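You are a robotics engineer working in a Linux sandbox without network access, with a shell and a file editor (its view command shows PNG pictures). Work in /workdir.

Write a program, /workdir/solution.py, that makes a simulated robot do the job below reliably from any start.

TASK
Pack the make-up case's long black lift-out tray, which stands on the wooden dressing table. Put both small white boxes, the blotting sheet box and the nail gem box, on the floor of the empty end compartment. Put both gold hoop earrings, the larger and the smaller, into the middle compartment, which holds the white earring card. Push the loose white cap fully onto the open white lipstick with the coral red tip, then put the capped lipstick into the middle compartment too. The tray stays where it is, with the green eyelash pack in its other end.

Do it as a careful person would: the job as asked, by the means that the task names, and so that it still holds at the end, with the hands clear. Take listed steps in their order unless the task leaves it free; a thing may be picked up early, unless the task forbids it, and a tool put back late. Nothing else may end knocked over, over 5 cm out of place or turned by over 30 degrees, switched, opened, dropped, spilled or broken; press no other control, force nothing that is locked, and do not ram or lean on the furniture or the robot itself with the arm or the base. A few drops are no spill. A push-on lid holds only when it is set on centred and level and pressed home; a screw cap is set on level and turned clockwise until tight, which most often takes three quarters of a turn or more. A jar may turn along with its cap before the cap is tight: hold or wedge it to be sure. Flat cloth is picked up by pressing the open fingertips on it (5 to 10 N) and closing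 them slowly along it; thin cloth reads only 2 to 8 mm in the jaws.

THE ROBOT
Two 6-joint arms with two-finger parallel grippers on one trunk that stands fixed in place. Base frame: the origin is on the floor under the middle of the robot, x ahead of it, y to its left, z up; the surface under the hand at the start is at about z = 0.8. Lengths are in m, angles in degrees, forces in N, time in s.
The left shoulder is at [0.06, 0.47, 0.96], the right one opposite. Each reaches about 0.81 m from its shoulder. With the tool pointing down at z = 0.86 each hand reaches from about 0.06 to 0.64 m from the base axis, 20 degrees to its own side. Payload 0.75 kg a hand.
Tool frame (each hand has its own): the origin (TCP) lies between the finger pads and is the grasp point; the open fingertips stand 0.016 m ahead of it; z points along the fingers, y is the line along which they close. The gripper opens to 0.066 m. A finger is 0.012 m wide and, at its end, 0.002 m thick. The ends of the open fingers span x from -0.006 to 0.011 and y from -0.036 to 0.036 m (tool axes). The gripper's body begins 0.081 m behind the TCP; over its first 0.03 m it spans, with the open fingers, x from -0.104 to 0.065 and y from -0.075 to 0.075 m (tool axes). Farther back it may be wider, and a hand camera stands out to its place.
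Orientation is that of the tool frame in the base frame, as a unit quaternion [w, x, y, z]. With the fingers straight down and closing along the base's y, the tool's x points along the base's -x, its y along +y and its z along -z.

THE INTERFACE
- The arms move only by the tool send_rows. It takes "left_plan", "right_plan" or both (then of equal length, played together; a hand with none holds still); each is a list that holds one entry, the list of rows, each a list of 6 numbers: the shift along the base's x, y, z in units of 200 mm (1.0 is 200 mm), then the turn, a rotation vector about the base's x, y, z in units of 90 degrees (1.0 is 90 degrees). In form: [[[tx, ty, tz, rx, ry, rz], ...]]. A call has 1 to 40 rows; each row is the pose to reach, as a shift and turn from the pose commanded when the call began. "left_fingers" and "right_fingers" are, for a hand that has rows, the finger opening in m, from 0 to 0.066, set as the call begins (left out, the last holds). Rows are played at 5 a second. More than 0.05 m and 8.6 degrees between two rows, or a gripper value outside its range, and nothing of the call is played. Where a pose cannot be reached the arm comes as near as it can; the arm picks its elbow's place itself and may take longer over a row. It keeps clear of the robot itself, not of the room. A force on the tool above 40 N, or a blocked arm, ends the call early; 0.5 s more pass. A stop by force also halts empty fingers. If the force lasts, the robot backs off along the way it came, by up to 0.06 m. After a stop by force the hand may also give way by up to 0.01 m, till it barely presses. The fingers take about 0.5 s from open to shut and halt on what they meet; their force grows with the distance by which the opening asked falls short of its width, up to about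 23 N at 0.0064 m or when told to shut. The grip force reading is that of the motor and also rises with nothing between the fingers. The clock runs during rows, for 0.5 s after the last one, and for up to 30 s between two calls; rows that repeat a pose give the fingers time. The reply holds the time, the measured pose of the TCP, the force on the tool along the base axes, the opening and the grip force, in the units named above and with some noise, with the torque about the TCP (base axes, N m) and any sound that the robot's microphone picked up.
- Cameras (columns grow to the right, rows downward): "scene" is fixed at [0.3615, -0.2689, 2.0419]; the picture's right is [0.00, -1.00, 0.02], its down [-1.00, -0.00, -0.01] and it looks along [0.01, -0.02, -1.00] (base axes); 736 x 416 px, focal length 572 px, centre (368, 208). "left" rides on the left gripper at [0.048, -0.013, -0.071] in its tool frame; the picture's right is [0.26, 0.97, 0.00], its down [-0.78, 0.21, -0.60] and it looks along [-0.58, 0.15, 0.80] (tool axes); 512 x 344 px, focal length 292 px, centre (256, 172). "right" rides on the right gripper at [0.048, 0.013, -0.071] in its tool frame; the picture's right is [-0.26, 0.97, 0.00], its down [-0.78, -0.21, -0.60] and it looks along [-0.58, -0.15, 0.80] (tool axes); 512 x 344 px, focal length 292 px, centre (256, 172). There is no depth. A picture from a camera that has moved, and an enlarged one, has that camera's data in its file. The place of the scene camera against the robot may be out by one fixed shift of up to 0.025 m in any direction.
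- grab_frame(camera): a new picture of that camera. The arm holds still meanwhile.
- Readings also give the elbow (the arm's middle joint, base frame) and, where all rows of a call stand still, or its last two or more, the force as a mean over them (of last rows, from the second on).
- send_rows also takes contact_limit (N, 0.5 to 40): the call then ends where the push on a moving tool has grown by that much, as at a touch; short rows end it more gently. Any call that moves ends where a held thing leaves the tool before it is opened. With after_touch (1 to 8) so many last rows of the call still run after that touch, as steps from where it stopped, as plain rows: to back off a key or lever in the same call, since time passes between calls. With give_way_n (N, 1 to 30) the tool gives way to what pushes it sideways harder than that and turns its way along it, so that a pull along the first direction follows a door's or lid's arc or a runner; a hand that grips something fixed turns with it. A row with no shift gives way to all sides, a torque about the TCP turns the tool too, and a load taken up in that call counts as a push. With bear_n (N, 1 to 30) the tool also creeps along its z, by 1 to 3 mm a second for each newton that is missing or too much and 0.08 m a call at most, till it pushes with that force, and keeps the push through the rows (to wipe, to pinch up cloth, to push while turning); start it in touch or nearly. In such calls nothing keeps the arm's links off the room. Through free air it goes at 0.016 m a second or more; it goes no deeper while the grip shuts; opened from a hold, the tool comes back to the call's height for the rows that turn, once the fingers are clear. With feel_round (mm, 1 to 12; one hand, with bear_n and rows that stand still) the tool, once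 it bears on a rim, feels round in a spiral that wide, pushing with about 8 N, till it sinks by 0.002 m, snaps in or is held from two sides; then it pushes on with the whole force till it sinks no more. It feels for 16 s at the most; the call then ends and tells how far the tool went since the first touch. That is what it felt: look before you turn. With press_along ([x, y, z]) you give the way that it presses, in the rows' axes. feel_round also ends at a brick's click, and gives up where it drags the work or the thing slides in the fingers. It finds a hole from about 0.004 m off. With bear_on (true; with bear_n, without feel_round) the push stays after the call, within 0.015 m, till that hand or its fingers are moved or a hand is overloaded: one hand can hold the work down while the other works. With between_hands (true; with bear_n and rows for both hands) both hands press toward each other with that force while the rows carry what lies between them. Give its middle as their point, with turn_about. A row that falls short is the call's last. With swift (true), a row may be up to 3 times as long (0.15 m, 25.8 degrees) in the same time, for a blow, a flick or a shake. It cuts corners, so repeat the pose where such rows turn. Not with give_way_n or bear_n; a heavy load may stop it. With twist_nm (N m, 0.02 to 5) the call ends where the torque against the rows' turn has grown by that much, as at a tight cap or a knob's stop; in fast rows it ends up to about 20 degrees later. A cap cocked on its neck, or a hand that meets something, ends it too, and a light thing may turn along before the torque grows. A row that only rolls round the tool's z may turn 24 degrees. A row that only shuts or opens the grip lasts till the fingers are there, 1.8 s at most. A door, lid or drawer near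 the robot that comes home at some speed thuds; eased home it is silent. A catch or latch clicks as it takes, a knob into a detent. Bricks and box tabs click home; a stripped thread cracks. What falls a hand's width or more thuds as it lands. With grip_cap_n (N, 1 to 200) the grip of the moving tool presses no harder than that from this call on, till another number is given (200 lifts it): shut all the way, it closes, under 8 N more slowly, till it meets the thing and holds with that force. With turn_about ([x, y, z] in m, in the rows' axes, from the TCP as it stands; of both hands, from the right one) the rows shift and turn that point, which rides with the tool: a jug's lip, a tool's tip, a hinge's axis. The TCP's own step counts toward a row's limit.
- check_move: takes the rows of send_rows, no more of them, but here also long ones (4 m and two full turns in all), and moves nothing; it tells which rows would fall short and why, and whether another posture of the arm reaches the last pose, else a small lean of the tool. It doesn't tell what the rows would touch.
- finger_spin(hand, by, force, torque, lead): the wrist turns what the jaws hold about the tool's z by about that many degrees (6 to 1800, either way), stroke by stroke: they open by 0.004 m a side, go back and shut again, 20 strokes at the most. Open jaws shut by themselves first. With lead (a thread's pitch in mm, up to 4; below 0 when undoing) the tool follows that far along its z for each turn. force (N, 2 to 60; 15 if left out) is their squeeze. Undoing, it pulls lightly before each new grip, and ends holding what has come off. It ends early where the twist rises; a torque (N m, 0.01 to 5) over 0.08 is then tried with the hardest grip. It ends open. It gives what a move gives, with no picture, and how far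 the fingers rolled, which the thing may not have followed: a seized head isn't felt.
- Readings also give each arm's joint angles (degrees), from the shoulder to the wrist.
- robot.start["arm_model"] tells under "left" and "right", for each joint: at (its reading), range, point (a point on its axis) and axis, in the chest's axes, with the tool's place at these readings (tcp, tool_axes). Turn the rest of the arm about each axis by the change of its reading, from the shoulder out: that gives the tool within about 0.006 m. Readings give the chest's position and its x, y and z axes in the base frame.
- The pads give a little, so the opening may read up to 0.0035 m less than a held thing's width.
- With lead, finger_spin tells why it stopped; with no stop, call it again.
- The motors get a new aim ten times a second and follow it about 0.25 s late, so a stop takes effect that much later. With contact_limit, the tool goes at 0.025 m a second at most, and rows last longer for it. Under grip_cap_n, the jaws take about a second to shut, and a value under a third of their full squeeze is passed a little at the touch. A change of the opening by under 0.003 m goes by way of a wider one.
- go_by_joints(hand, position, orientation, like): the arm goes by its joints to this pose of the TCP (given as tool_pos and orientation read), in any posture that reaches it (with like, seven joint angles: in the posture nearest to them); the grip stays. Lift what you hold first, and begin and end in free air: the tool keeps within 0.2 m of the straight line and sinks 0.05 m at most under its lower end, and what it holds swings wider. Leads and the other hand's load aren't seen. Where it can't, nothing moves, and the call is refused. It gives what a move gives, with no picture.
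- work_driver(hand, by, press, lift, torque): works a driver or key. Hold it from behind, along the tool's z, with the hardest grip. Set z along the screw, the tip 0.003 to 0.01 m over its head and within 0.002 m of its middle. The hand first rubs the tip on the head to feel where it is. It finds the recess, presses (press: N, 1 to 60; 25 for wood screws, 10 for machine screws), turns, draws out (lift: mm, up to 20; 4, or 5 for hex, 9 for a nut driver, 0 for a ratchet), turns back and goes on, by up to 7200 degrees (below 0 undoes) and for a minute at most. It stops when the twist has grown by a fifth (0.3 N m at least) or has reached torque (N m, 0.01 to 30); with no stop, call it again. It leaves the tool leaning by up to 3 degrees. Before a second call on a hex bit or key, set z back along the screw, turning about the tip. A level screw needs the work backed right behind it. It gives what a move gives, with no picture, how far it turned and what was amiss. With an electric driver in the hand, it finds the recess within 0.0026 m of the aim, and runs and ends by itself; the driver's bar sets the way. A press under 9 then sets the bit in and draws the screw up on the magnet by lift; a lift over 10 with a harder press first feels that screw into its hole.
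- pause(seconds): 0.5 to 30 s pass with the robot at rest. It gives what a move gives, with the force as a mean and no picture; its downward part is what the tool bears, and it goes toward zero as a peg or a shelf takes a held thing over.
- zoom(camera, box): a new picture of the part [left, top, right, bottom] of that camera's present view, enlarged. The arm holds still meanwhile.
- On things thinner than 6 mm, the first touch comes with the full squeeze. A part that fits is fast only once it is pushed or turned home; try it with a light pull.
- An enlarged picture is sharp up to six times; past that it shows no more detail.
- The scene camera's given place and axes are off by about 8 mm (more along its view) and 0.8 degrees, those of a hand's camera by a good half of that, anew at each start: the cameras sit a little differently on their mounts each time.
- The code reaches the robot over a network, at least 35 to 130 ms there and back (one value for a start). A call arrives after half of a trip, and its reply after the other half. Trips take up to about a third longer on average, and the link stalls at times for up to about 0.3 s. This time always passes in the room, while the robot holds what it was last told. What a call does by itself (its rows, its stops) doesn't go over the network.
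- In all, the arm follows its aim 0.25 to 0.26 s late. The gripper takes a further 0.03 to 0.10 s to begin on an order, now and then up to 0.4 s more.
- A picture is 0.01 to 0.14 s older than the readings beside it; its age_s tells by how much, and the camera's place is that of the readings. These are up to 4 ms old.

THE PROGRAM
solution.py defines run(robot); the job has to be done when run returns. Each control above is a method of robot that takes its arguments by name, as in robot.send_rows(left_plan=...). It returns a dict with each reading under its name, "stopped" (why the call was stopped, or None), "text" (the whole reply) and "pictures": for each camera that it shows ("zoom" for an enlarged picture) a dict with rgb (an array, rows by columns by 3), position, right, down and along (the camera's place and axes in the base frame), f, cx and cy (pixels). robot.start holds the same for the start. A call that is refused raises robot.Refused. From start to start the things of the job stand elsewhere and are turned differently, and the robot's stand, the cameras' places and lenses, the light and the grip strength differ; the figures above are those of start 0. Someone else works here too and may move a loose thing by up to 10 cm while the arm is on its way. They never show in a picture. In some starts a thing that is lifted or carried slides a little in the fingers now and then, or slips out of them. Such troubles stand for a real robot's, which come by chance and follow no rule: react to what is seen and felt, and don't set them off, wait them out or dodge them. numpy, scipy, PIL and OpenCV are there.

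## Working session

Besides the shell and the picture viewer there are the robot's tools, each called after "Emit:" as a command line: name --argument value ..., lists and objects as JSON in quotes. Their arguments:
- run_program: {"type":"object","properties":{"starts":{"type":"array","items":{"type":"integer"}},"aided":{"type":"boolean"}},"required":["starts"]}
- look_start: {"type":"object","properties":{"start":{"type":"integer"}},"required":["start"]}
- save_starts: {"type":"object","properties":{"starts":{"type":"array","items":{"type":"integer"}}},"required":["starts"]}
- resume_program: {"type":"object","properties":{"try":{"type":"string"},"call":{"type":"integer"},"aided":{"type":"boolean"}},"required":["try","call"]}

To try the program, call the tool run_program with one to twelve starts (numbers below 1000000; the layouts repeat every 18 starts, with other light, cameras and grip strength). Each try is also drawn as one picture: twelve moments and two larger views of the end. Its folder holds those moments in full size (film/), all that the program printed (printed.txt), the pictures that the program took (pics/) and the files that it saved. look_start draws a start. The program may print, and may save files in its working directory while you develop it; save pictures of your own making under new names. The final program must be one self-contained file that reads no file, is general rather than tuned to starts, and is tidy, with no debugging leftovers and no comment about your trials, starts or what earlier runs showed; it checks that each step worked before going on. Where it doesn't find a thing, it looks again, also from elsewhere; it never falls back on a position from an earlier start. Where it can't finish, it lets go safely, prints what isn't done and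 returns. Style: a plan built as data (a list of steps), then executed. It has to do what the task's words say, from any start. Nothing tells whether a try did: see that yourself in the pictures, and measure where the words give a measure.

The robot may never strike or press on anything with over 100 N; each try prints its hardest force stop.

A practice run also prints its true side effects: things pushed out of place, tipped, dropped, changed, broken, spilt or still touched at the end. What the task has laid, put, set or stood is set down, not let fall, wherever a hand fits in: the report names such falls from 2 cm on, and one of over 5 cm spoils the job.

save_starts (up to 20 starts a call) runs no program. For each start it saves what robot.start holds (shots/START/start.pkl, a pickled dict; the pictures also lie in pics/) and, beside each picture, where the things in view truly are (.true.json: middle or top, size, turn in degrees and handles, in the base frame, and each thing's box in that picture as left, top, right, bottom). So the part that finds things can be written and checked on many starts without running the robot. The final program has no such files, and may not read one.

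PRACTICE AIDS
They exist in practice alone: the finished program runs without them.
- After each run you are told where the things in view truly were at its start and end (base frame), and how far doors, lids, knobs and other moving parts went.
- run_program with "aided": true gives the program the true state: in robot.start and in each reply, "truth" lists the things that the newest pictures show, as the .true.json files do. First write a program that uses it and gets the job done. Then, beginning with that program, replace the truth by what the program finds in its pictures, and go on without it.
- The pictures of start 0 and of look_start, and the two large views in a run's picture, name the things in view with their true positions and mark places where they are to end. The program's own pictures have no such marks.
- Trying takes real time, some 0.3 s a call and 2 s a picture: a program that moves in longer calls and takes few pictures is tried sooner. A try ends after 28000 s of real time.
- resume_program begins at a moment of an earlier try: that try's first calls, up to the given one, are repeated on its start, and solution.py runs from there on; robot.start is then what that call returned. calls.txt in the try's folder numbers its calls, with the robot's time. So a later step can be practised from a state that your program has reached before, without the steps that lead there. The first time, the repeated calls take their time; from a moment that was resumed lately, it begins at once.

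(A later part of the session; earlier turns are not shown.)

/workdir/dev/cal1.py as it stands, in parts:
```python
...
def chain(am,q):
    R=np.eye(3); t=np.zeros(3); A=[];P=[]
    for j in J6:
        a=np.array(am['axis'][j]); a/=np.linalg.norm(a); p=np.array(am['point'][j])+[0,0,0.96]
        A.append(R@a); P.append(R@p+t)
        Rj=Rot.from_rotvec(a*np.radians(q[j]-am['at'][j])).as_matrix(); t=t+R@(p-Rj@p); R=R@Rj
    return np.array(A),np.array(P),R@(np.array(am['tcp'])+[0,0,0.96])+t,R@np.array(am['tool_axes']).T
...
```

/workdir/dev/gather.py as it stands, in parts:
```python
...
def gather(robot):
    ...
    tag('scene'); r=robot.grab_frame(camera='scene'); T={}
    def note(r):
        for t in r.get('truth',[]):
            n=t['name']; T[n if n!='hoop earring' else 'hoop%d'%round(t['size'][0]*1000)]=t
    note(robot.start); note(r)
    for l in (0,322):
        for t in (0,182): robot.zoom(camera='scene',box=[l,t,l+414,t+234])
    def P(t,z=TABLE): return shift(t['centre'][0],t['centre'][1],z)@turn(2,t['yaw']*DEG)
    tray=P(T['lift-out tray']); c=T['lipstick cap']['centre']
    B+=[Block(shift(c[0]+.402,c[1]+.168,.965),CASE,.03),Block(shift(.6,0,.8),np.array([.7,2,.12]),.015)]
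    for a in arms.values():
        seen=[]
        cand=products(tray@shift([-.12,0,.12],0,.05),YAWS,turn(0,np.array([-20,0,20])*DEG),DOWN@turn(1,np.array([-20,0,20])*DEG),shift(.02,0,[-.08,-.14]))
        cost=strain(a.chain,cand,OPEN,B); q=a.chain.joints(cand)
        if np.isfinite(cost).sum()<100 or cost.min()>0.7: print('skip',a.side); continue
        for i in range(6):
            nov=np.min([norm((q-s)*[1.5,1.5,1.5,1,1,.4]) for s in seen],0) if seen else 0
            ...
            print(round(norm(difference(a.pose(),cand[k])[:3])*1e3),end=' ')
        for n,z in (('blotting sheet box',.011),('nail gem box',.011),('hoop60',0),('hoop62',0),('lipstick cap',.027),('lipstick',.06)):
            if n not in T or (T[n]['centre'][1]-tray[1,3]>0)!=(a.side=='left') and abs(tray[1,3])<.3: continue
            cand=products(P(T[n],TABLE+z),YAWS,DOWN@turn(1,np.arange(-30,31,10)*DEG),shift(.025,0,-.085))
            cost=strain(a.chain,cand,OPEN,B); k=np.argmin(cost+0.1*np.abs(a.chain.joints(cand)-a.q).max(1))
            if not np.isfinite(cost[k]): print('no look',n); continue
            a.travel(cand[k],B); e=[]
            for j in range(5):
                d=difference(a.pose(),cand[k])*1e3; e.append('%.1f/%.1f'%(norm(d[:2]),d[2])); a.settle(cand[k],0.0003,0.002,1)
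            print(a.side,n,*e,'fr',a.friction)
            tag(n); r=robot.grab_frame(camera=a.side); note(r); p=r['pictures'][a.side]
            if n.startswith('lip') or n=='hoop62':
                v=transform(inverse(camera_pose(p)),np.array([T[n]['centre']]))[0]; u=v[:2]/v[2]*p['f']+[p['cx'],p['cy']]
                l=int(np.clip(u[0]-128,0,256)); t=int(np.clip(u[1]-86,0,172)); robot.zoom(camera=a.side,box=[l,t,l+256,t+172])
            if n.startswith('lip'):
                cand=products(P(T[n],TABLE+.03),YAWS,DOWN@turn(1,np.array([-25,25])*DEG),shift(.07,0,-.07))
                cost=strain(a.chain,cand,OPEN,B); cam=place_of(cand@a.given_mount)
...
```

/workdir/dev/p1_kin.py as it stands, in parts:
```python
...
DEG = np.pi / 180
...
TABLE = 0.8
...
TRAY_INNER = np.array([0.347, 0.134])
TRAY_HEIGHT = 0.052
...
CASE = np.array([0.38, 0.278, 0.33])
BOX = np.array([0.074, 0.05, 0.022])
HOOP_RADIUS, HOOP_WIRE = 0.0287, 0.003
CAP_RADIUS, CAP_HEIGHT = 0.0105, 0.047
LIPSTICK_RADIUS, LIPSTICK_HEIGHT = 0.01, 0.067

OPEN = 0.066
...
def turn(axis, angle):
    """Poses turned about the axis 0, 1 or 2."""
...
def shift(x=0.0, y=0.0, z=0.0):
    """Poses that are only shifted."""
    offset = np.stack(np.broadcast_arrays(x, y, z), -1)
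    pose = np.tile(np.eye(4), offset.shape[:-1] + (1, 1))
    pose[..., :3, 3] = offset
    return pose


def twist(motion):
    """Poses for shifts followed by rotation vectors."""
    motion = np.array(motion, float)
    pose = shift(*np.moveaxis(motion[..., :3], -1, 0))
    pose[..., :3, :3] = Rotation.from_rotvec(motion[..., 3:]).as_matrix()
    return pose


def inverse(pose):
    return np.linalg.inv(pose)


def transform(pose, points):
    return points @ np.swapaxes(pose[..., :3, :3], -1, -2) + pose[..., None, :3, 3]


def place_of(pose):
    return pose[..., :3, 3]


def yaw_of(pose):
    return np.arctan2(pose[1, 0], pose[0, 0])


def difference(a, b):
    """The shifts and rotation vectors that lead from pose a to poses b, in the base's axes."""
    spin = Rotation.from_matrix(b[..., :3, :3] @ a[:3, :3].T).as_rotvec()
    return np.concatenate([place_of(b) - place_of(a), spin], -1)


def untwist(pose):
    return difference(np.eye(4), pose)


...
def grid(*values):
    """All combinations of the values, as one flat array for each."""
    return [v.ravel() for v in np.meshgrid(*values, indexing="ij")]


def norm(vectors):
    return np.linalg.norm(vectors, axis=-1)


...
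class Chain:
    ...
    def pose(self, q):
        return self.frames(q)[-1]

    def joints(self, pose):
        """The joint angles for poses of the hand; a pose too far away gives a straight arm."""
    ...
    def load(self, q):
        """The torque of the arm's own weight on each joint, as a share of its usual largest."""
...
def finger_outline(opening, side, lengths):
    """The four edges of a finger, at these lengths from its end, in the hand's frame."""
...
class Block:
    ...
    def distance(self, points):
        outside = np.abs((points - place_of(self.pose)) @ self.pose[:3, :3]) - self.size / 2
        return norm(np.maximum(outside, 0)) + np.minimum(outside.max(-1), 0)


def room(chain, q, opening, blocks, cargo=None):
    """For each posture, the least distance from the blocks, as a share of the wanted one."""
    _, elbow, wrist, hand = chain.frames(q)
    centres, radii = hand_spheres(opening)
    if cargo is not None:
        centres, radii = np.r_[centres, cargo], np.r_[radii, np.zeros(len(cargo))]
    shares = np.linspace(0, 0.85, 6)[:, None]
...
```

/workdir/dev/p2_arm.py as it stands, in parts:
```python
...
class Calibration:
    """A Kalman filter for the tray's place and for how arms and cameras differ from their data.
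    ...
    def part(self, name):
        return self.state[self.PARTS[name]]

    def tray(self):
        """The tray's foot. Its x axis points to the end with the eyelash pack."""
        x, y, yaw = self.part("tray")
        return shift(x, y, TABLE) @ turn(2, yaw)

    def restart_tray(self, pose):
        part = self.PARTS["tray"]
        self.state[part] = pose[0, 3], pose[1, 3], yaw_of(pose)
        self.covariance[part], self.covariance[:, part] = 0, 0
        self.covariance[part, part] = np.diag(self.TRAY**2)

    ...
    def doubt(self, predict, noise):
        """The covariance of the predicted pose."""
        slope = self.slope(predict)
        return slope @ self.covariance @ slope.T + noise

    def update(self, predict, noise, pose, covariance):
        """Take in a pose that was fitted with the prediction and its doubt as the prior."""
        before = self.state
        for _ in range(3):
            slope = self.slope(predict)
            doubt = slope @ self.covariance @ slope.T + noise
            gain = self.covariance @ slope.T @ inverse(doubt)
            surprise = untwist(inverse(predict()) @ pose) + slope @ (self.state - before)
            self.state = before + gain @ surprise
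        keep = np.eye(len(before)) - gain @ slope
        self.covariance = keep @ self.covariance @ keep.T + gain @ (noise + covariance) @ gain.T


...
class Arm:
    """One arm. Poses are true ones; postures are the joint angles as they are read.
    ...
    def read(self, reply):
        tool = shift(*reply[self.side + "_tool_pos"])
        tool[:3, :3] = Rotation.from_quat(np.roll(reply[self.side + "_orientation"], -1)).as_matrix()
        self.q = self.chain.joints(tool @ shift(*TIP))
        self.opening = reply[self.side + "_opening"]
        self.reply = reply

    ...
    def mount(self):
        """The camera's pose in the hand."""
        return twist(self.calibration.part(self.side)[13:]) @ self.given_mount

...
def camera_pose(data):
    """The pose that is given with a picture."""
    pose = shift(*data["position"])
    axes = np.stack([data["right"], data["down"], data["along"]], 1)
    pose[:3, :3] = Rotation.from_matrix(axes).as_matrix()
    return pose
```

View /tmp/m1.png

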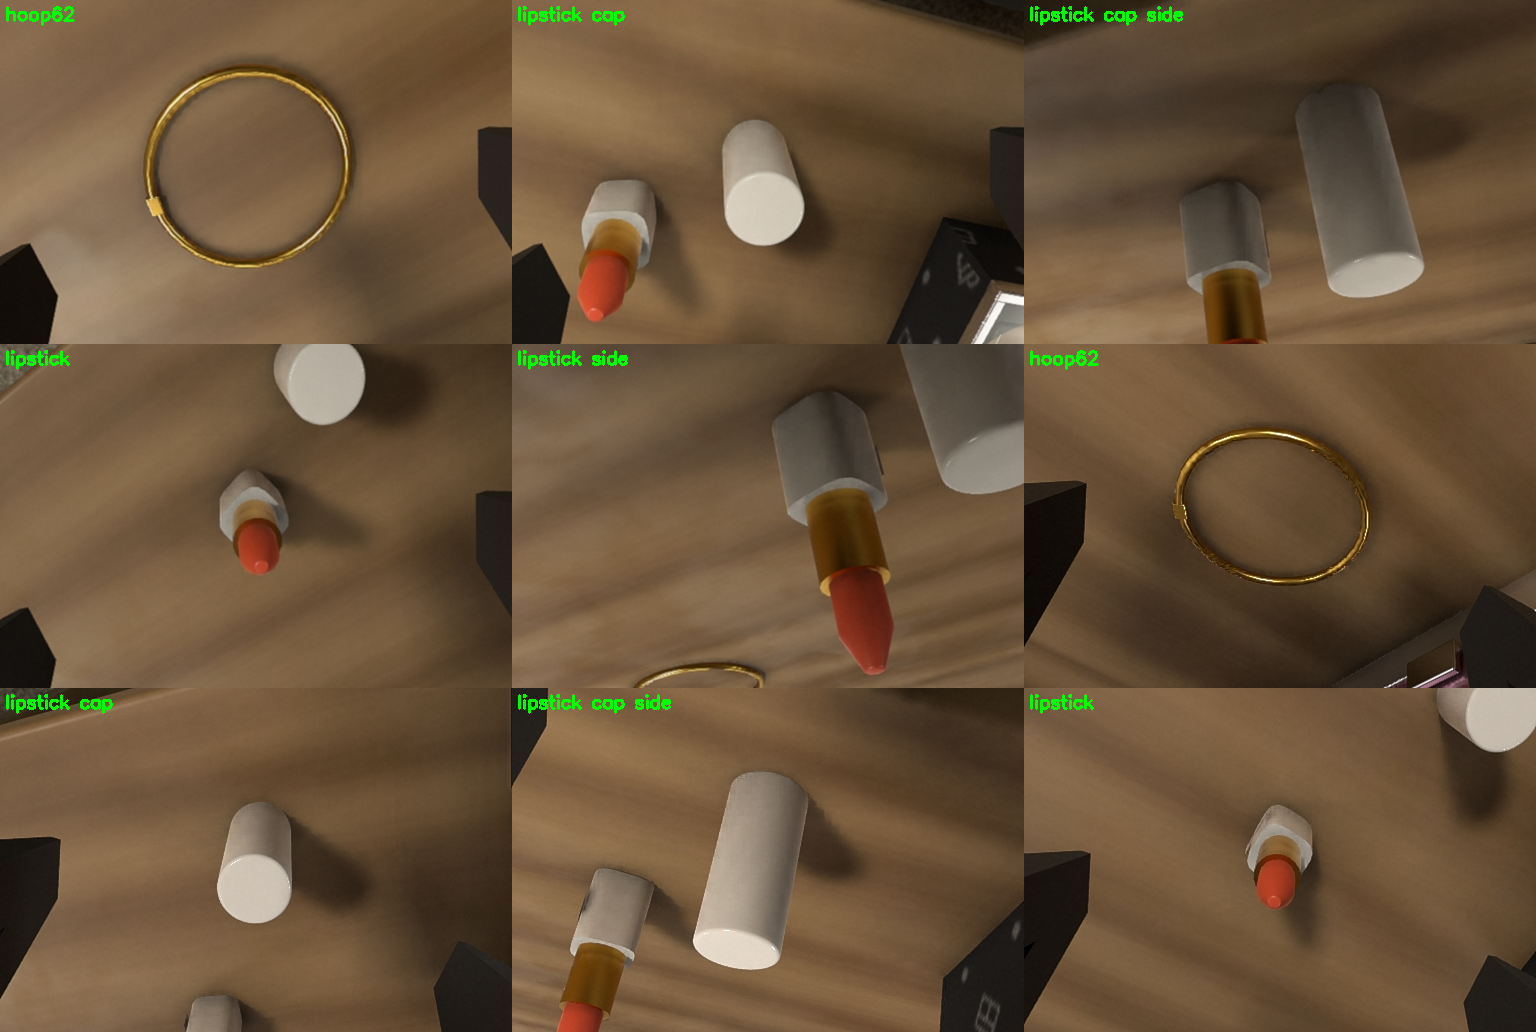

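```bash
cd /workdir && cat > dev/p3_see.py <<'EOF'


# ----------------------------------------------------------------------------- shapes

def rectangle(size, z, count=1):
    """Points round a rectangle, `count` on each side."""
    corners = np.array([[1, 1], [-1, 1], [-1, -1], [1, -1], [1, 1]]) * np.array(size[:2]) / 2
    points = np.concatenate([np.linspace(a, b, count, endpoint=False)
                             for a, b in zip(corners, corners[1:])])
    return np.c_[points, np.full(len(points), z)]


def circle(radius, z, count=32):
    angles = np.arange(count) * 2 * np.pi / count
    return np.c_[radius * np.cos(angles), radius * np.sin(angles), np.full(count, z)]


def lathe(*profile):
    """The vertices of a round body from its radii and heights."""
    return np.concatenate([circle(radius, z) for radius, z in profile])


def across_rectangle(size, z, gap, count):
    """Pairs of points just inside and just outside a rectangle."""
    middles = rectangle(size, z, 2 * count)[1::2]
    outward = np.where(np.isclose(np.abs(middles), np.r_[size[:2], np.inf] / 2), np.sign(middles), 0)
    return np.stack([middles - gap * outward, middles + gap * outward], 1)


# A colour holds weights for the logarithms of red, green and blue. Their sum is at least one
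# higher on the thing than beside it, whatever the light and the camera's cast.
DARK = np.array([0, -0.5, -2.0])
BRIGHT = np.array([0, 0, 6.0])
PALE = np.array([-4.0, 0, 6.0])
GOLD = np.array([2.0, 2.0, -4.0])
CORAL = np.array([4.0, -4.0, 0])
PINK = np.array([4.0, -8.0, 4.0])


@dataclass
class Shape:
    """How a thing looks. Its origin is the middle of its foot.

    In each row of the probes the first point has the colour and the others lack it. The solids
    are convex, each with its colour, and the later ones hide the earlier ones.
    """
    colour: np.ndarray
    probes: np.ndarray
    solids: list
    step: float
    yaws: np.ndarray = field(default_factory=lambda: np.zeros(1))


def case_probes():
    """Pairs of points on the case's pink panels and on the frame beside them."""
    pairs = []
    for axes, side in itertools.product(itertools.permutations(range(3)), (1, -1)):
        if axes[0] < axes[1] and (axes[2], side) != (2, -1):
            size = CASE[list(axes)]
            face = across_rectangle(size - 0.036, side * size[2] / 2, 0.008, 4)
            pairs.append(face[..., np.argsort(axes)] + [0, 0, CASE[2] / 2])
    return np.concatenate(pairs)


def fingers_shape(opening):
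    solids = [(finger_outline(opening, side, [0, 0.03]), DARK) for side in (1, -1)]
    ends = np.concatenate([finger_outline(opening, side, [0.003, 0.008, 0.015]).reshape(3, 4, 3)
                           for side in (1, -1)])
    inward = ends.mean(1, keepdims=True) - ends
    probes = [np.stack([ends + gap * inward / norm(inward)[..., None] for gap in (inner, outer)], -2)
              for inner, outer in ((0.001, -0.001), (0.002, -0.003))]
    return Shape(DARK, np.reshape(probes, (-1, 2, 3)), solids, 0.0015)


TRAY_SHAPE = Shape(
    DARK, np.concatenate([across_rectangle(TRAY_INNER, TRAY_HEIGHT, gap, 5)
                          for gap in (0.003, 0.007, 0.014)]),
    [(rectangle(TRAY_INNER, TRAY_HEIGHT, 12), DARK)], 0.01, np.arange(36) * 5 * DEG)
CASE_SHAPE = Shape(PINK, case_probes(), [], 0.012, np.arange(-30, 31, 6) * DEG)
BOX_SHAPE = Shape(
    BRIGHT / 2, across_rectangle(BOX, BOX[2], 0.004, 4),
    [(np.r_[rectangle(BOX, 0), rectangle(BOX, BOX[2])], PALE), (rectangle(BOX, BOX[2]), BRIGHT)],
    0.004, np.arange(18) * 10 * DEG)
HOOP_SHAPE = Shape(
    GOLD, np.stack([circle(HOOP_RADIUS + gap, HOOP_WIRE / 2, 24) for gap in (0, -0.0045, 0.0045)], 1),
    [(circle(HOOP_RADIUS + side * HOOP_WIRE / 2, HOOP_WIRE / 2), side * GOLD) for side in (1, -1)],
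    0.0018)
CAP_SHAPE = Shape(
    BRIGHT / 2, np.stack([circle(CAP_RADIUS + gap, CAP_HEIGHT, 16) for gap in (-0.003, 0.003)], 1),
    [(lathe((CAP_RADIUS, 0), (CAP_RADIUS, CAP_HEIGHT)), PALE), (circle(CAP_RADIUS, CAP_HEIGHT), BRIGHT)],
    0.002)
LIPSTICK_SHAPE = Shape(
    CORAL, np.stack([circle(radius, 0.056, 12) for radius in (0.0025, 0.011)], 1),
    [(lathe((SLEEVE_RADIUS, BASE_HEIGHT), (SLEEVE_RADIUS, SLEEVE_HEIGHT)), GOLD),
     (lathe((0.0055, SLEEVE_HEIGHT), (0.0055, 0.058), (0.002, LIPSTICK_HEIGHT)), CORAL)],
    0.002)


# ----------------------------------------------------------------------------- pictures

@dataclass
class Sighting:
    """A fitted pose, with the shares of the outline that were in view and that matched."""
    pose: np.ndarray
    covariance: np.ndarray
    in_view: float
    matched: float

    @property
    def quality(self):
        return self.matched * min(1.0, self.in_view / 0.5)


class Picture:
    """A picture in which shapes are sought. `locate` gives its camera's pose as now known."""

    def __init__(self, data, locate):
        self.rgb = cv2.GaussianBlur(data["rgb"].astype(np.float32), (0, 0), 0.6)
        self.focal, self.centre = data["f"], np.array([data["cx"], data["cy"]]) - 0.5
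        self.locate = locate
        self.hidden = np.zeros(self.rgb.shape[:2], np.uint8)
        self.blocks = []

    def pixels(self, points):
        """Where points in the camera's frame appear."""
        return self.centre + self.focal * points[..., :2] / np.maximum(points[..., 2:], 1e-3)

    def seen_from(self, poses):
        return inverse(self.locate()) @ poses

    def hide(self, pose, vertices):
        """Ignore what lies behind a convex body."""
        points = transform(self.seen_from(pose), vertices)
        hull = cv2.convexHull(self.pixels(points[points[:, 2] > 0.005]).round().astype(np.int32))
        cv2.fillConvexPoly(self.hidden, hull, 1)
        cv2.polylines(self.hidden, [hull], True, 1, int(self.focal / 45))

    def sample(self, image, pixels):
        """The image's values at the pixels; not a number where nothing is seen."""
        image = image.astype(np.float32)
        image[self.hidden > 0] = np.nan
        where = np.clip(pixels, -9, 9999).astype(np.float32).reshape(len(pixels), -1, 2)
        values = cv2.remap(image, where, None, cv2.INTER_LINEAR, borderValue=(np.nan,) * 4)
        return values.reshape(pixels.shape[:-1] + image.shape[2:])

    def tint(self, colour):
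        return np.log(self.rgb + 10) @ colour

    def contains(self, points, border=0):
        pixels = self.pixels(transform(inverse(self.locate()), points))
        return np.all((pixels > -border) & (pixels < np.array(self.rgb.shape[1::-1]) + border), -1)

    def scores(self, shape, poses):
        """For each pose, the share of the shape's probes that see what they should."""
        tint, probes, scores = self.tint(shape.colour), shape.probes.astype(np.float32), []
        for batch in np.array_split(self.seen_from(poses).astype(np.float32), 1 + len(poses) // 4000):
            pixels = self.pixels(transform(batch, probes.reshape(-1, 3)))
            values = self.sample(tint, pixels).reshape(len(batch), *probes.shape[:2])
            contrast = np.nan_to_num(values[..., 0] - values[..., 1:].max(-1))
            scores.append(np.clip(contrast, -0.3, 1).mean(1))
        return np.concatenate(scores)

    def scan(self, shape, low, high, z=TABLE, count=4):
        """The likeliest upright poses of a shape between two corners, well apart."""
        x, y = grid(*(np.arange(a, b, shape.step) for a, b in zip(low, high)))
        middle = np.c_[x, y, np.full(len(x), z + shape.probes[..., 2].mean())]
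        keep = self.contains(middle, 0 if shape.solids else 400)
        if not keep.any():
            return []
        places = shift(x[keep], y[keep], z)
        scores = np.array([self.scores(shape, places @ turn(2, yaw)) for yaw in shape.yaws])
        yaws, scores, poses = shape.yaws[scores.argmax(0)], scores.max(0), []
        while len(poses) < count and scores.max() > 0.15:
            best = scores.argmax()
            poses.append(places[best] @ turn(2, yaws[best]))
            scores[norm(place_of(places) - place_of(places[best])) < 6 * shape.step] = 0
        return poses

    def home_in(self, shape, pose, spread):
        """The pose that suits the probes best; the spread's columns are its likely errors."""
        random, best = np.random.default_rng(0), np.zeros(spread.shape[1])
        for scale in (1.2, 0.5, 0.2, 0.08):
            tries = best + scale * random.standard_normal((1500, len(best)))
            tries[0] = best
            scores = self.scores(shape, pose @ twist(tries @ spread.T))
            best = tries[np.argmax(scores - 0.004 * norm(tries) ** 2)]
        return best

    def outline(self, shape, pose):
        """Points on the shape's outline, with their outward normals in the picture and colours."""
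        parts, local = [], self.seen_from(pose)
        for vertices, colour in shape.solids:
            vertices = vertices[transform(local, vertices)[:, 2] > 0.02]
            if len(vertices) < 3:
                continue
            corners = self.pixels(transform(local, vertices)).astype(np.float32)
            order = cv2.convexHull(corners, returnPoints=False)[:, 0]
            corners, loop = corners[order], vertices[np.r_[order, order[0]]]
            normals = (np.roll(corners, -1, 0) - corners)[:, ::-1] * [1, -1]
            normals /= norm(normals)[:, None] + 1e-9
            for index, (points, *rest) in enumerate(parts):
                offsets = self.pixels(transform(local, points))[:, None] - corners
                clear = (offsets * normals).sum(-1).max(-1) > 1.5
                parts[index] = [column[clear] for column in (points, *rest)]
            way = np.r_[0, np.cumsum(norm(np.diff(loop, axis=0)))]
            marks = np.arange(shape.step / 4, way[-1], shape.step / 2)
            points = np.stack([np.interp(marks, way, column) for column in loop.T], -1)
            parts.append([points, normals[np.searchsorted(way, marks) - 1],
                          np.tile(colour, (len(points), 1))])
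        return [np.concatenate(column) for column in zip(*parts)] or [np.zeros((0, n)) for n in (3, 2, 3)]

    def edges(self, pixels, normals, colours, reach):
        """The best edge along each normal, whether it could be looked for, and whether it is there."""
        steps = np.arange(-int(2 * reach) - 5, int(2 * reach) + 6) / 2
        profiles = self.sample(self.rgb, pixels[:, None] + steps[:, None] * normals[:, None])
        in_view = ~np.isnan(profiles[:, np.abs(steps) <= 2]).any((1, 2))
        tints = (np.log(profiles + 10) * colours[:, None]).sum(-1)
        drops = np.nan_to_num(tints[:, 2:-8] - tints[:, 8:-2])
        best = (np.tanh(drops / 3) * (1 - 0.4 * (steps[5:-5] / reach) ** 2)).argmax(1)
        rows, near = np.arange(len(best))[:, None], best[:, None] + np.arange(1, 9)
        steepness = np.nan_to_num(norm(np.diff(profiles, axis=1))[rows, near]) ** 3 + 1e-9
        offsets = ((steps[near] + 0.25) * steepness).sum(1) / steepness.sum(1)
        return pixels + offsets[:, None] * normals, in_view, in_view & (drops[rows[:, 0], best] > 0.6)

    def fit(self, shape, pose, spread, guess=None):
        """Fit the shape's outline to the picture's edges, with the pose and spread as the prior."""
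        size, local = spread.shape[1], self.seen_from(pose)
        x = np.zeros(size) if guess is None else guess
        nudges = np.r_[np.zeros((1, size)), 1e-3 * np.eye(size)]
        step = shape.step * self.focal / norm(place_of(local))
        for reach in np.maximum(step * np.array([1.3, 0.7, 0.3]), [3, 2.5, 2]):
            now = pose @ twist(spread @ x)
            points, normals, colours = self.outline(shape, now)
            if not len(points):
                return Sighting(now, spread @ spread.T, 0.0, 0.0)
            pixels = self.pixels(transform(self.seen_from(now), points))
            edges, in_view, found = self.edges(pixels, normals, colours, reach)
            for block in self.blocks:
                in_view &= ~block.cuts(place_of(self.locate()), transform(now, points))
            for _ in range(4):
                moved = self.pixels(transform(local @ twist((x + nudges) @ spread.T), points))
                misses = ((moved - edges) * normals).sum(-1)
                slopes = (misses[1:] - misses[0]) / 1e-3
                weights = (found & in_view) / (1 + (3 * misses[0] / reach) ** 2)
                stiffness = (slopes * weights) @ slopes.T + np.eye(size)
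                x = x - np.linalg.solve(stiffness, (slopes * weights) @ misses[0] + x)
        matched = found & in_view & (np.abs(misses[0]) < max(1.0, 0.6 * reach))
        return Sighting(pose @ twist(spread @ x), spread @ inverse(stiffness) @ spread.T,
                        in_view.mean(), matched.sum() / max(1, in_view.sum()))

    def track(self, shape, pose, spread):
        """Find a shape that is known to be near a pose."""
        return self.fit(shape, pose, spread, self.home_in(shape, pose, spread))

    def find(self, shape, low, high, z=TABLE):
        """Sightings of an upright shape between two corners, the best first."""
        spread = np.diag([shape.step, shape.step, 0.0005, 0, 0, 0.1 * (len(shape.yaws) > 1)]) * 2
        sightings = [self.fit(shape, pose, spread) for pose in self.scan(shape, low, high, z)]
        return sorted(sightings, key=lambda sighting: -sighting.quality)
EOF
python3 - <<'EOF'
s=open('/workdir/dev/p1_kin.py').read()
s=s.replace("LIPSTICK_RADIUS, LIPSTICK_HEIGHT = 0.01, 0.067\n","LIPSTICK_RADIUS, LIPSTICK_HEIGHT = 0.011, 0.067\nBASE_HEIGHT, SLEEVE_RADIUS, SLEEVE_HEIGHT = 0.027, 0.007, 0.047\n")
s=s.replace('''        return norm(np.maximum(outside, 0)) + np.minimum(outside.max(-1), 0)
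''','''        return norm(np.maximum(outside, 0)) + np.minimum(outside.max(-1), 0)

    def cuts(self, eye, points):
        """Whether the block lies between the eye and each point."""
        eye, points = (transform(inverse(self.pose), np.atleast_2d(p)) for p in (eye, points))
        shares = [(side * self.size / 2 - eye) / (points - eye + 1e-12) for side in (1, -1)]
        enter, leave = np.minimum(*shares).max(-1), np.maximum(*shares).min(-1)
        return (enter < leave) & (enter < 0.99) & (leave > 0)
''')
open('/workdir/dev/p1_kin.py','w').write(s)
EOF
cat > dev/off.py <<'EOF'
"""offline helpers: load parts, replay logged pictures"""
import sys,pickle,time,glob; sys.path.insert(0,'/workdir/dev')
exec(''.join(open(f'/workdir/dev/{p}.py').read() for p in('p1_kin','p2_arm','p3_see')))
np.set_printoptions(precision=2,suppress=True,linewidth=190)
def tname(t): return t['name'] if t['name']!='hoop earring' else 'hoop%d'%round(t['size'][0]*1000)
def tpose(t,z=TABLE): return shift(t['centre'][0],t['centre'][1],z)@turn(2,t['yaw']*DEG)
def loadrun(run):
    L=pickle.load(open(f'/workdir/runs/{run}/log.pkl','rb')); T={}; P=[]; tag=''; last=L[0][2]
    for n,k,r,*_ in L:
        for t in r.get('truth',[]): T.setdefault(tname(t),t)
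        if n=='tag': tag=k
        if 'left_opening' in r: last=r
        if n in('grab_frame','zoom'): P.append((tag,k['camera'],n=='zoom',list(r['pictures'].values())[0],last))
    class R: start=L[0][2]
    return R,T,P
def draw(pic,shape,pose,im=None,col=(0,255,0)):
    if im is None:
        im=pic.rgb.clip(0,255).astype('u1')[...,::-1].copy(); im[pic.hidden>0,0]=120
    pts=pic.outline(shape,pose)[0] if shape.solids else shape.probes.mean(1)
    for u in pic.pixels(transform(pic.seen_from(pose),pts)):
        if abs(u).max()<5000: cv2.circle(im,(int(u[0]*16),int(u[1]*16)),8,col,-1,cv2.LINE_AA,4)
    return im
def sheet(ims,n,name='/tmp/m1.png',size=(512,344)):
    ims=[cv2.resize(i,size,interpolation=cv2.INTER_AREA) for i in ims]; ims+=[ims[0]*0]*(-len(ims)%n)
    cv2.imwrite(name,np.vstack([np.hstack(ims[i:i+n]) for i in range(0,len(ims),n)]))
def handpic(arm,data,opening=None):
    q=arm.chain.joints(camera_pose(data)@inverse(arm.given_mount))
    p=Picture(data,lambda: arm.pose(q)@arm.mount()); p.q=q
    if opening is not None:
        for sd in(1,-1): p.hide(arm.pose(q),finger_outline(opening,sd,np.arange(0,.08,.01)))
    return p
def scenepic(cal,data):
    g=camera_pose(data); return Picture(data,lambda: g@twist(cal.part('scene')))
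NOISE=np.diag(np.r_[[.0004]*3,[.12*DEG]*3]**2)
def observe(cal,pic,shape,where,noise=NOISE):
    predict=lambda: pic.seen_from(where())
    s=pic.track(shape,where(),np.linalg.cholesky(cal.doubt(predict,noise)))
    if s.matched>.5: cal.update(predict,noise,pic.seen_from(s.pose),s.covariance)
    return s
EOF
cat > dev/t_see0.py <<'EOF'
from off import *
ims=[]
for run in sys.argv[1:]:
    R,T,P=loadrun(run); cal=Calibration(); arms={h:Arm(R,h,cal) for h in('left','right')}
    d=[p[3] for p in P if p[1]=='scene'][0]; sp=scenepic(cal,d); t0=time.time()
    f=sp.find(TRAY_SHAPE,(.25,-.8),(.55,.8)); tray=f[0].pose; tt=tpose(T['lift-out tray'])
    if np.cos(yaw_of(tray)-yaw_of(tt))<0: tray=tray@turn(2,np.pi)
    print(run,'tray',[(round(s.in_view,2),round(s.matched,2)) for s in f],difference(tt,tray)*1e3,'%.1fs'%(time.time()-t0))
    cal.restart_tray(tray); s=observe(cal,sp,TRAY_SHAPE,cal.tray); print(' scene',s.matched)
    for h,a in arms.items():
        D=[p[3] for p in P if p[1]==h and p[0]=='cal']
        if not D: continue
        comp=dict(D[0],rgb=np.max([d['rgb'] for d in D],0)); pic=Picture(comp,a.mount)
        s=observe(cal,pic,fingers_shape(OPEN),lambda:np.eye(4),NOISE/16); print(' fingers',h,'%.2f %.2f'%(s.in_view,s.matched),cal.part(h)[13:]*1e3); ims.append(draw(pic,fingers_shape(OPEN),np.eye(4)))
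        for i,d in enumerate(D):
            pic=handpic(a,d,OPEN); before=pic.seen_from(cal.tray()); s=observe(cal,pic,TRAY_SHAPE,cal.tray)
            print('  view %.2f %.2f'%(s.in_view,s.matched),'surprise',untwist(inverse(before)@pic.seen_from(cal.tray()))*[1e3,1e3,1e3,57,57,57])
            if i in(0,3): ims.append(draw(pic,TRAY_SHAPE,cal.tray()))
        print(' ',cal.part(h)[:12]/DEG,cal.part(h)[12:]*1e3)
    print(' tray err',difference(tt,cal.tray())*1e3,'%.1fs'%(time.time()-t0))
    pickle.dump(cal,open(f'/workdir/runs/{run}/cal.pkl','wb'))
sheet(ims[:9],3)
EOF
cd dev && python3 t_see0.py 006_start5 009_start7
```

```text
006_start5 tray [(np.float64(1.0), np.float64(1.0)), (np.float64(1.0), np.float64(0.65)), (np.float64(1.0), np.float64(0.62)), (np.float64(1.0), np.float64(0.18))] [21.99 14.76  1.56  0.    0.   -0.25] 0.8s
 scene 1.0
 fingers left 1.00 0.31 [0. 0. 0. 0. 0. 0.]
  view 0.53 0.96 surprise [ 18.88 -15.46  -1.67  -0.64  -0.38  -0.69]
  view 0.41 0.99 surprise [-6.55  7.25 -1.32  1.15  1.53  0.1 ]
  view 0.33 0.97 surprise [-1.96 -2.63 -0.   -1.17  2.01 -0.14]
  view 0.33 0.98 surprise [-1.61  0.9   0.55 -0.31  0.24 -0.28]
  view 0.32 1.00 surprise [ 0.01 -2.28 -0.82  0.22  0.36 -0.3 ]
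  view 0.38 0.96 surprise [ 1.06 -1.2   3.71 -0.04 -1.65 -0.45]
  [ 0.41 -0.43  0.35  0.8  -0.23 -0.35 -0.   -0.12 -0.9   0.7   0.34  0.48] [-1.84  4.18  5.55  5.99 12.28 12.44 -0.74]
 fingers right 0.83 0.38 [-0. -0. -0. -0. -0. -0.]
  view 0.45 0.93 surprise [ 8.44 -7.92 12.06  0.53 -1.34  1.22]
  view 0.82 0.90 surprise [12.67  4.06 -0.5   2.53 -1.   -0.31]
  view 0.23 0.78 surprise [-3.12  5.1  -1.17  0.18 -0.46 -0.01]
  view 0.37 1.00 surprise [-2.   -2.98 -0.37 -0.74  0.09 -0.09]
  view 0.29 1.00 surprise [-0.22 -1.32 -0.46  0.3  -0.17 -0.04]
  view 0.83 0.82 surprise [ 0.13 -0.15 -1.57  0.09 -0.21  0.12]
  [-1.66  0.06 -0.23  2.82  0.82 -0.49 -0.   -0.09  0.07 -0.42 -0.05 -0.06] [  0.67  -5.98  -4.58  11.21 -10.21  -1.27  -0.86]
 tray err [ 2.21 -1.58  0.    0.    0.   -9.15] 2.2s
009_start7 tray [(np.float64(1.0), np.float64(0.95)), (np.float64(1.0), np.float64(0.58)), (np.float64(1.0), np.float64(0.53)), (np.float64(1.0), np.float64(0.44))] [-0.14  5.93  3.04  0.    0.   -2.21] 0.7s
 scene 0.9479166666666666
 fingers left 1.00 0.32 [-0. -0. -0. -0. -0. -0.]
  view 0.28 0.89 surprise [-4.29 -7.99  3.99  0.08 -1.57 -2.27]
  view 0.82 1.00 surprise [ 3.07 -0.77  5.06 -0.27  0.92 -0.11]
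  view 0.47 0.84 surprise [ 0.44 -2.37 -2.96  0.17  0.82  0.66]
  view 0.46 0.99 surprise [-1.25  2.51 -0.27  0.17  0.85 -0.23]
  view 0.60 0.99 surprise [ 1.05  0.72 -0.74 -0.26 -0.86  0.1 ]
  view 0.24 1.00 surprise [ 0.13  2.54 -0.32 -0.12 -0.3   0.14]
  [ 1.02 -1.87  0.04 -1.06 -0.11 -0.91 -0.    1.58 -0.04  0.01  0.14  0.64] [-4.3  -1.85  3.09  1.38  2.91  5.86 -1.79]
 tray err [2.29 1.16 0.   0.   0.   0.35] 1.5s
```

View /tmp/m1.png

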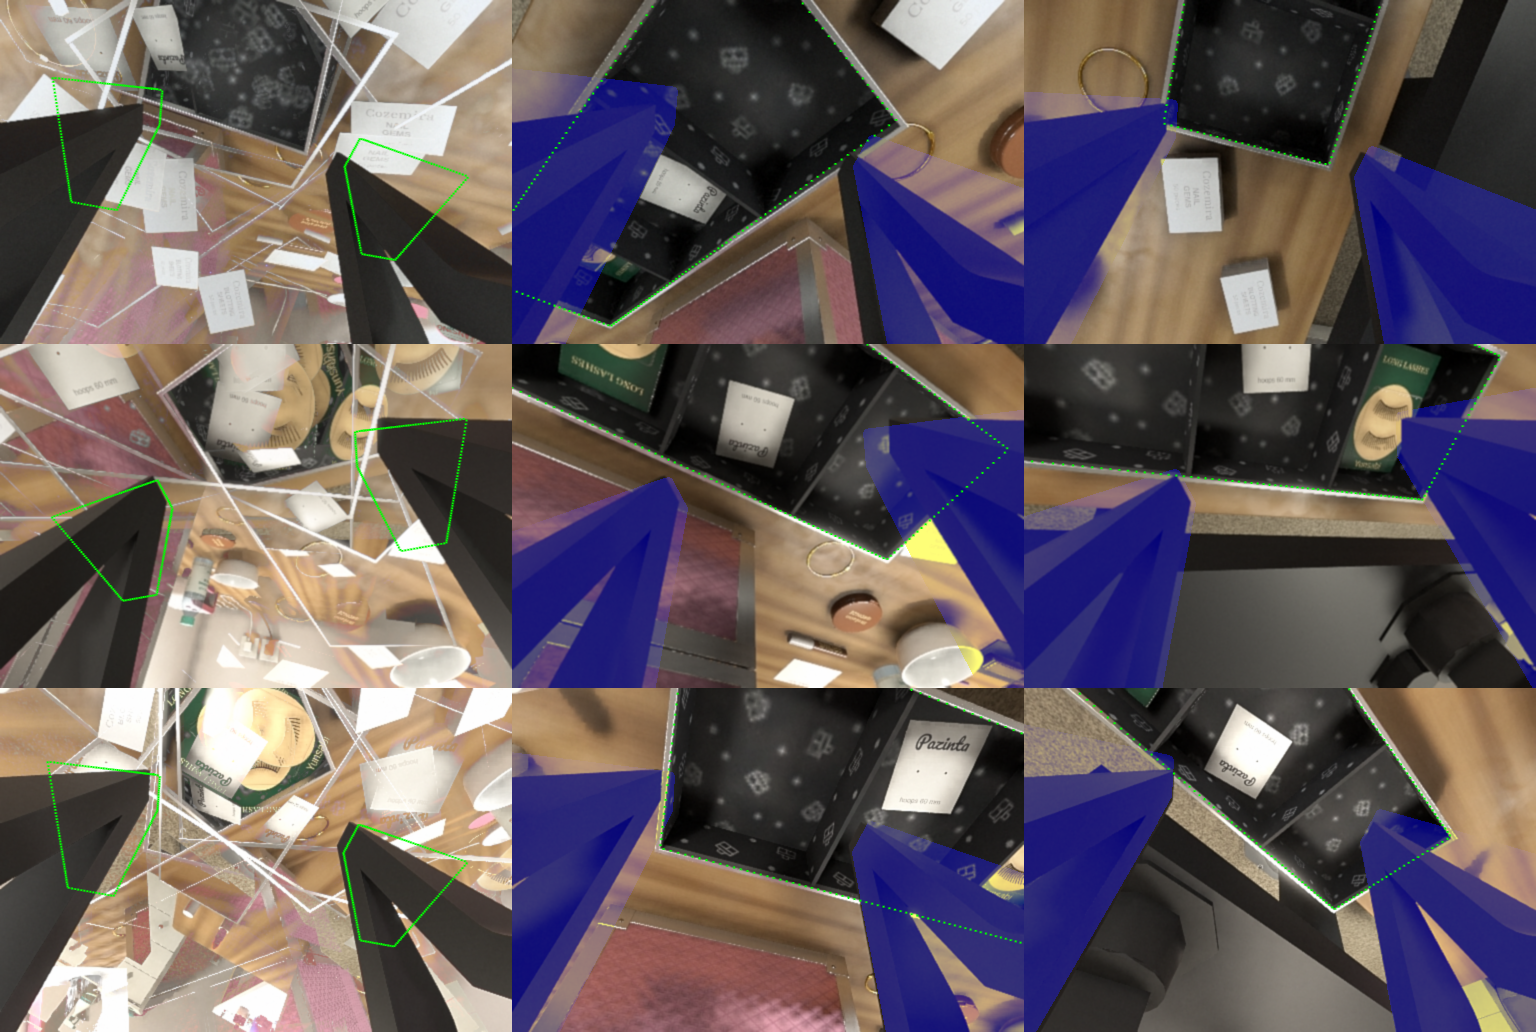

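```bash
cd /workdir/dev && cat > t_fing.py <<'EOF'
from off import *
import os
def collect():
  S=[]
  for run in ('003_start0','003_start11','003_start14','006_start5','009_start7','009_start30'):
    R,T,P=loadrun(run)
    for h in ('left','right'):
        cal=Calibration(); a=Arm(R,h,cal); cal.restart_tray(tpose(T['lift-out tray'])); cal.covariance[44:,44:]*=1e-3
        D=[p[3] for p in P if p[1]==h and p[0] in('cal','') and not p[2]]
        if len(D)<6: continue
        out=[]
        for d in D:
            pic=handpic(a,d,OPEN); pic.hidden=cv2.dilate((np.max([x['rgb'][...,0] for x in D],0)<75).astype('u1'),np.ones((5,5)))
            b=inverse(cal.tray())@a.pose(pic.q); s=observe(cal,pic,TRAY_SHAPE,cal.tray); e=difference(b,inverse(cal.tray())@a.pose(pic.q)); out.append('%.1f/%.1f'%(norm(e[:3])*1e3,norm(e[3:])/DEG))
        sl=slice(Calibration.PARTS[h].start+13,Calibration.PARTS[h].stop)
        print(run,h,*out[3:],'mount',cal.state[sl]*1e3,'sd',np.sqrt(np.diag(cal.covariance)[sl])*1e3)
        D2=[p[3] for p in P if p[1]==h and not p[2]]
        S.append(dict(h=h,given=a.given_mount,m=cal.state[sl].copy(),C=cal.covariance[sl,sl].copy(),d=dict(D[0],rgb=np.percentile([d['rgb'] for d in D2],85,axis=0).astype('u1'))))
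  pickle.dump(S,open('/tmp/fing.pkl','wb'))
collect()
S=pickle.load(open('/tmp/fing.pkl','rb'))
def model(p,side,op=OPEN,L=.025):
    x0,x1,th,fm,fp,ta,re,z=p; v=[]
    for d in (0,L):
        for x in (x0*1e-3-fm*d,x1*1e-3+fp*d):
            for y in (th*1e-3+ta*d,re*d): v.append([x,side*(op/2+y),z*1e-3-d])
    return np.array(v)
p0=np.array([-6,6,1.5,.25,.36,.42,.09,0]); p=p0.copy(); X=np.array([s['m'] for s in S]); sp=np.array([2,2,1,.3,.3,.3,.1,.5])
# hull edges by vertex index
for it,reach in enumerate((22,12,6,3,2,2)):
    obs=[]
    for s,x in zip(S,X):
        pic=Picture(s['d'],lambda: twist(x)@s['given']); s['pic']=pic; o=[]
        for side in(1,-1):
            V=model(p,side); px=pic.pixels(transform(pic.seen_from(np.eye(4)),V)).astype('f4'); h=cv2.convexHull(px,returnPoints=False)[:,0]
            for i,j in zip(h,np.roll(h,-1)):
                if i>=4 and j>=4: continue
                n=max(2,int(norm(px[j]-px[i])/4)); t=(np.arange(n)+.5)/n; nn=(px[j]-px[i])[::-1]*[1,-1]; nn/=norm(nn)
                e,iv,f=pic.edges(px[i]+t[:,None]*(px[j]-px[i]),np.tile(nn,(n,1)),np.tile(DARK,(n,1)),reach); o+=[(side,i,j,tt,*ee,*nn) for tt,ee in zip(t[f],e[f])]
        obs.append(np.array(o))
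    def res(v,split=False):
        p=v[:8]; out=[]; pr=[(p-p0)/sp]
        for s,x,o in zip(S,v[8:].reshape(-1,6),obs):
            V=np.array([model(p,1),model(p,-1)]); k=(o[:,0]<0)*1; P=V[k,o[:,1].astype(int)]*(1-o[:,3:4])+V[k,o[:,2].astype(int)]*o[:,3:4]
            r=((s['pic'].pixels(transform(inverse(twist(x)@s['given']),P))-o[:,4:6])*o[:,6:8]).sum(1); c=max(reach/5,.5); out.append(r if split else np.sign(r)*c*np.sqrt(np.log1p((r/c)**2))); pr.append(np.linalg.solve(np.linalg.cholesky(s['C']),x-s['m']))
        return out if split else np.concatenate(out+pr)
    r=least_squares(res,np.r_[p,X.ravel()],x_scale='jac',max_nfev=15); p=r.x[:8]; X=r.x[8:].reshape(-1,6)
    print(p,np.array([np.median(abs(e)) for e in res(r.x,True)]))
print(np.sqrt(np.diag(np.linalg.inv(r.jac.T@r.jac)))[:8]); print((X-np.array([s['m'] for s in S]))*1e3); print(X.std(0)*1e3,X.mean(0)*1e3)
ims=[]
for s,x in list(zip(S,X))[:4]:
    pic=Picture(s['d'],lambda: twist(x)@s['given']); ims.append(draw(pic,Shape(DARK,None,[(model(p,sd),DARK) for sd in(1,-1)],.003),np.eye(4)))
sheet(ims,2)
EOF
python3 t_fing.py
```

```text
003_start0 right 3.8/0.7 1.9/0.3 0.1/0.1 1.4/0.4 0.7/0.6 0.2/0.1 0.7/0.2 0.2/0.0 0.3/0.1 0.6/0.1 0.1/0.0 0.5/0.1 0.1/0.0 mount [ 0.43  4.5   3.95 -0.4  -3.91 -1.54] sd [0.43 0.33 1.26 1.69 1.72 8.37]
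003_start11 left 1.9/0.3 3.3/0.1 5.6/0.7 4.0/0.3 0.6/0.1 0.8/0.2 0.3/0.1 0.9/0.1 0.4/0.1 0.3/0.1 0.3/0.1 0.1/0.0 2.6/0.2 mount [ 1.49 -4.6  -3.99  6.7   8.35 -0.67] sd [0.5  0.53 1.48 2.28 2.   8.36]
003_start11 right 0.5/0.1 2.1/0.0 0.3/0.0 0.8/0.0 1.2/0.3 0.5/0.1 0.3/0.1 0.7/0.1 0.3/0.1 0.2/0.0 0.1/0.0 0.5/0.1 0.2/0.0 mount [-2.84  0.79  0.41 -7.23  2.27  1.16] sd [0.41 0.4  1.28 1.73 1.86 8.4 ]
003_start14 left 0.9/0.8 2.7/0.4 6.4/0.4 2.1/0.2 1.2/0.3 0.2/0.1 0.5/0.1 1.0/0.2 0.4/0.0 0.6/0.1 2.6/0.4 0.4/0.1 0.3/0.0 mount [-5.09  1.5  -2.98 11.98 -0.16 -0.23] sd [0.47 0.42 1.34 2.   1.79 8.38]
003_start14 right 1.4/0.6 0.1/0.1 1.4/0.4 0.7/0.1 2.8/0.3 0.5/0.1 0.5/0.3 1.0/0.1 0.6/0.1 0.4/0.0 0.5/0.0 0.5/0.1 0.2/0.0 mount [ -1.06  -2.51   5.68 -12.07   8.12  -1.89] sd [0.45 0.36 1.33 1.63 2.17 8.39]
006_start5 left 8.7/1.1 7.1/2.6 3.8/1.1 mount [-13.53   7.56   8.38  32.    14.9    9.31] sd [0.59 0.55 2.5  3.82 2.78 8.37]
006_start5 right 3.3/1.4 2.4/0.7 1.2/0.4 mount [ -6.8   -7.11   6.58 -27.34  12.95  -0.43] sd [0.49 0.55 1.68 2.62 2.77 8.39]
009_start7 left 0.3/0.2 0.6/0.2 0.1/0.1 mount [-2.16  2.68  1.34  2.59  4.37 -1.96] sd [0.47 0.43 1.65 2.2  3.63 8.41]
009_start30 left 11.0/0.4 7.6/0.4 1.0/0.3 mount [ -0.67  -0.58   9.22  -0.78 -14.98   5.36] sd [0.49 0.33 1.73 2.14 3.   8.37]
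009_start30 right 2.9/0.7 2.1/0.1 1.5/0.2 mount [ 0.51  5.31 -1.83 16.23  1.32  0.15] sd [0.55 0.57 1.49 2.81 2.99 8.41]
[-5.16  4.9   1.53  0.35  0.17  0.55  0.09  0.89] [0.14 0.36 0.23 0.23 0.24 3.95 0.43 0.28 0.22 0.39]
[-4.85  5.2   1.56  0.35  0.2   0.42  0.09  0.98] [0.13 0.12 0.12 0.14 0.07 5.3  0.15 0.13 0.16 0.16]
[-4.76  5.26  1.64  0.34  0.2   0.42  0.09  0.95] [0.12 0.16 0.12 0.1  0.07 2.3  0.13 0.12 0.15 0.14]
[-4.67  5.34  1.63  0.34  0.2   0.42  0.08  0.86] [0.14 0.16 0.11 0.1  0.07 3.82 0.13 0.12 0.13 0.13]
[-4.66  5.34  1.62  0.34  0.2   0.42  0.08  0.84] [0.13 0.17 0.1  0.09 0.07 0.69 0.14 0.13 0.13 0.13]
[-4.66  5.35  1.62  0.34  0.2   0.42  0.08  0.85] [0.13 0.18 0.11 0.11 0.07 1.84 0.13 0.12 0.14 0.14]
[0.17 0.16 0.23 0.01 0.01 0.03 0.01 0.34]
[[ -0.66   0.09   1.41   0.14   1.35   2.  ]
 [  3.48   0.62  -4.77   3.45  -7.12   3.12]
 [ -0.04   0.45  -3.34   1.31   2.7    0.84]
 [  0.63  -1.45   3.72  -5.78  -4.09   0.21]
 [ -0.36   1.3    1.6    4.66  -0.39   1.52]
 [ -0.12   0.13  -0.82   0.88   0.79  -2.83]
 [  0.36   3.25   3.03  13.77  -5.03  -1.09]
 [  1.3    0.52  -1.44   1.18  -2.67  -4.75]
 [ -3.78   1.45   0.17  11.28  19.25 -13.09]
 [  1.54  -2.02  -0.2   -6.82  -1.48   5.52]]
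[ 4.82  3.49  5.84 12.25  5.54  4.38] [-2.74  1.19  2.61  4.58  3.65  0.07]
```

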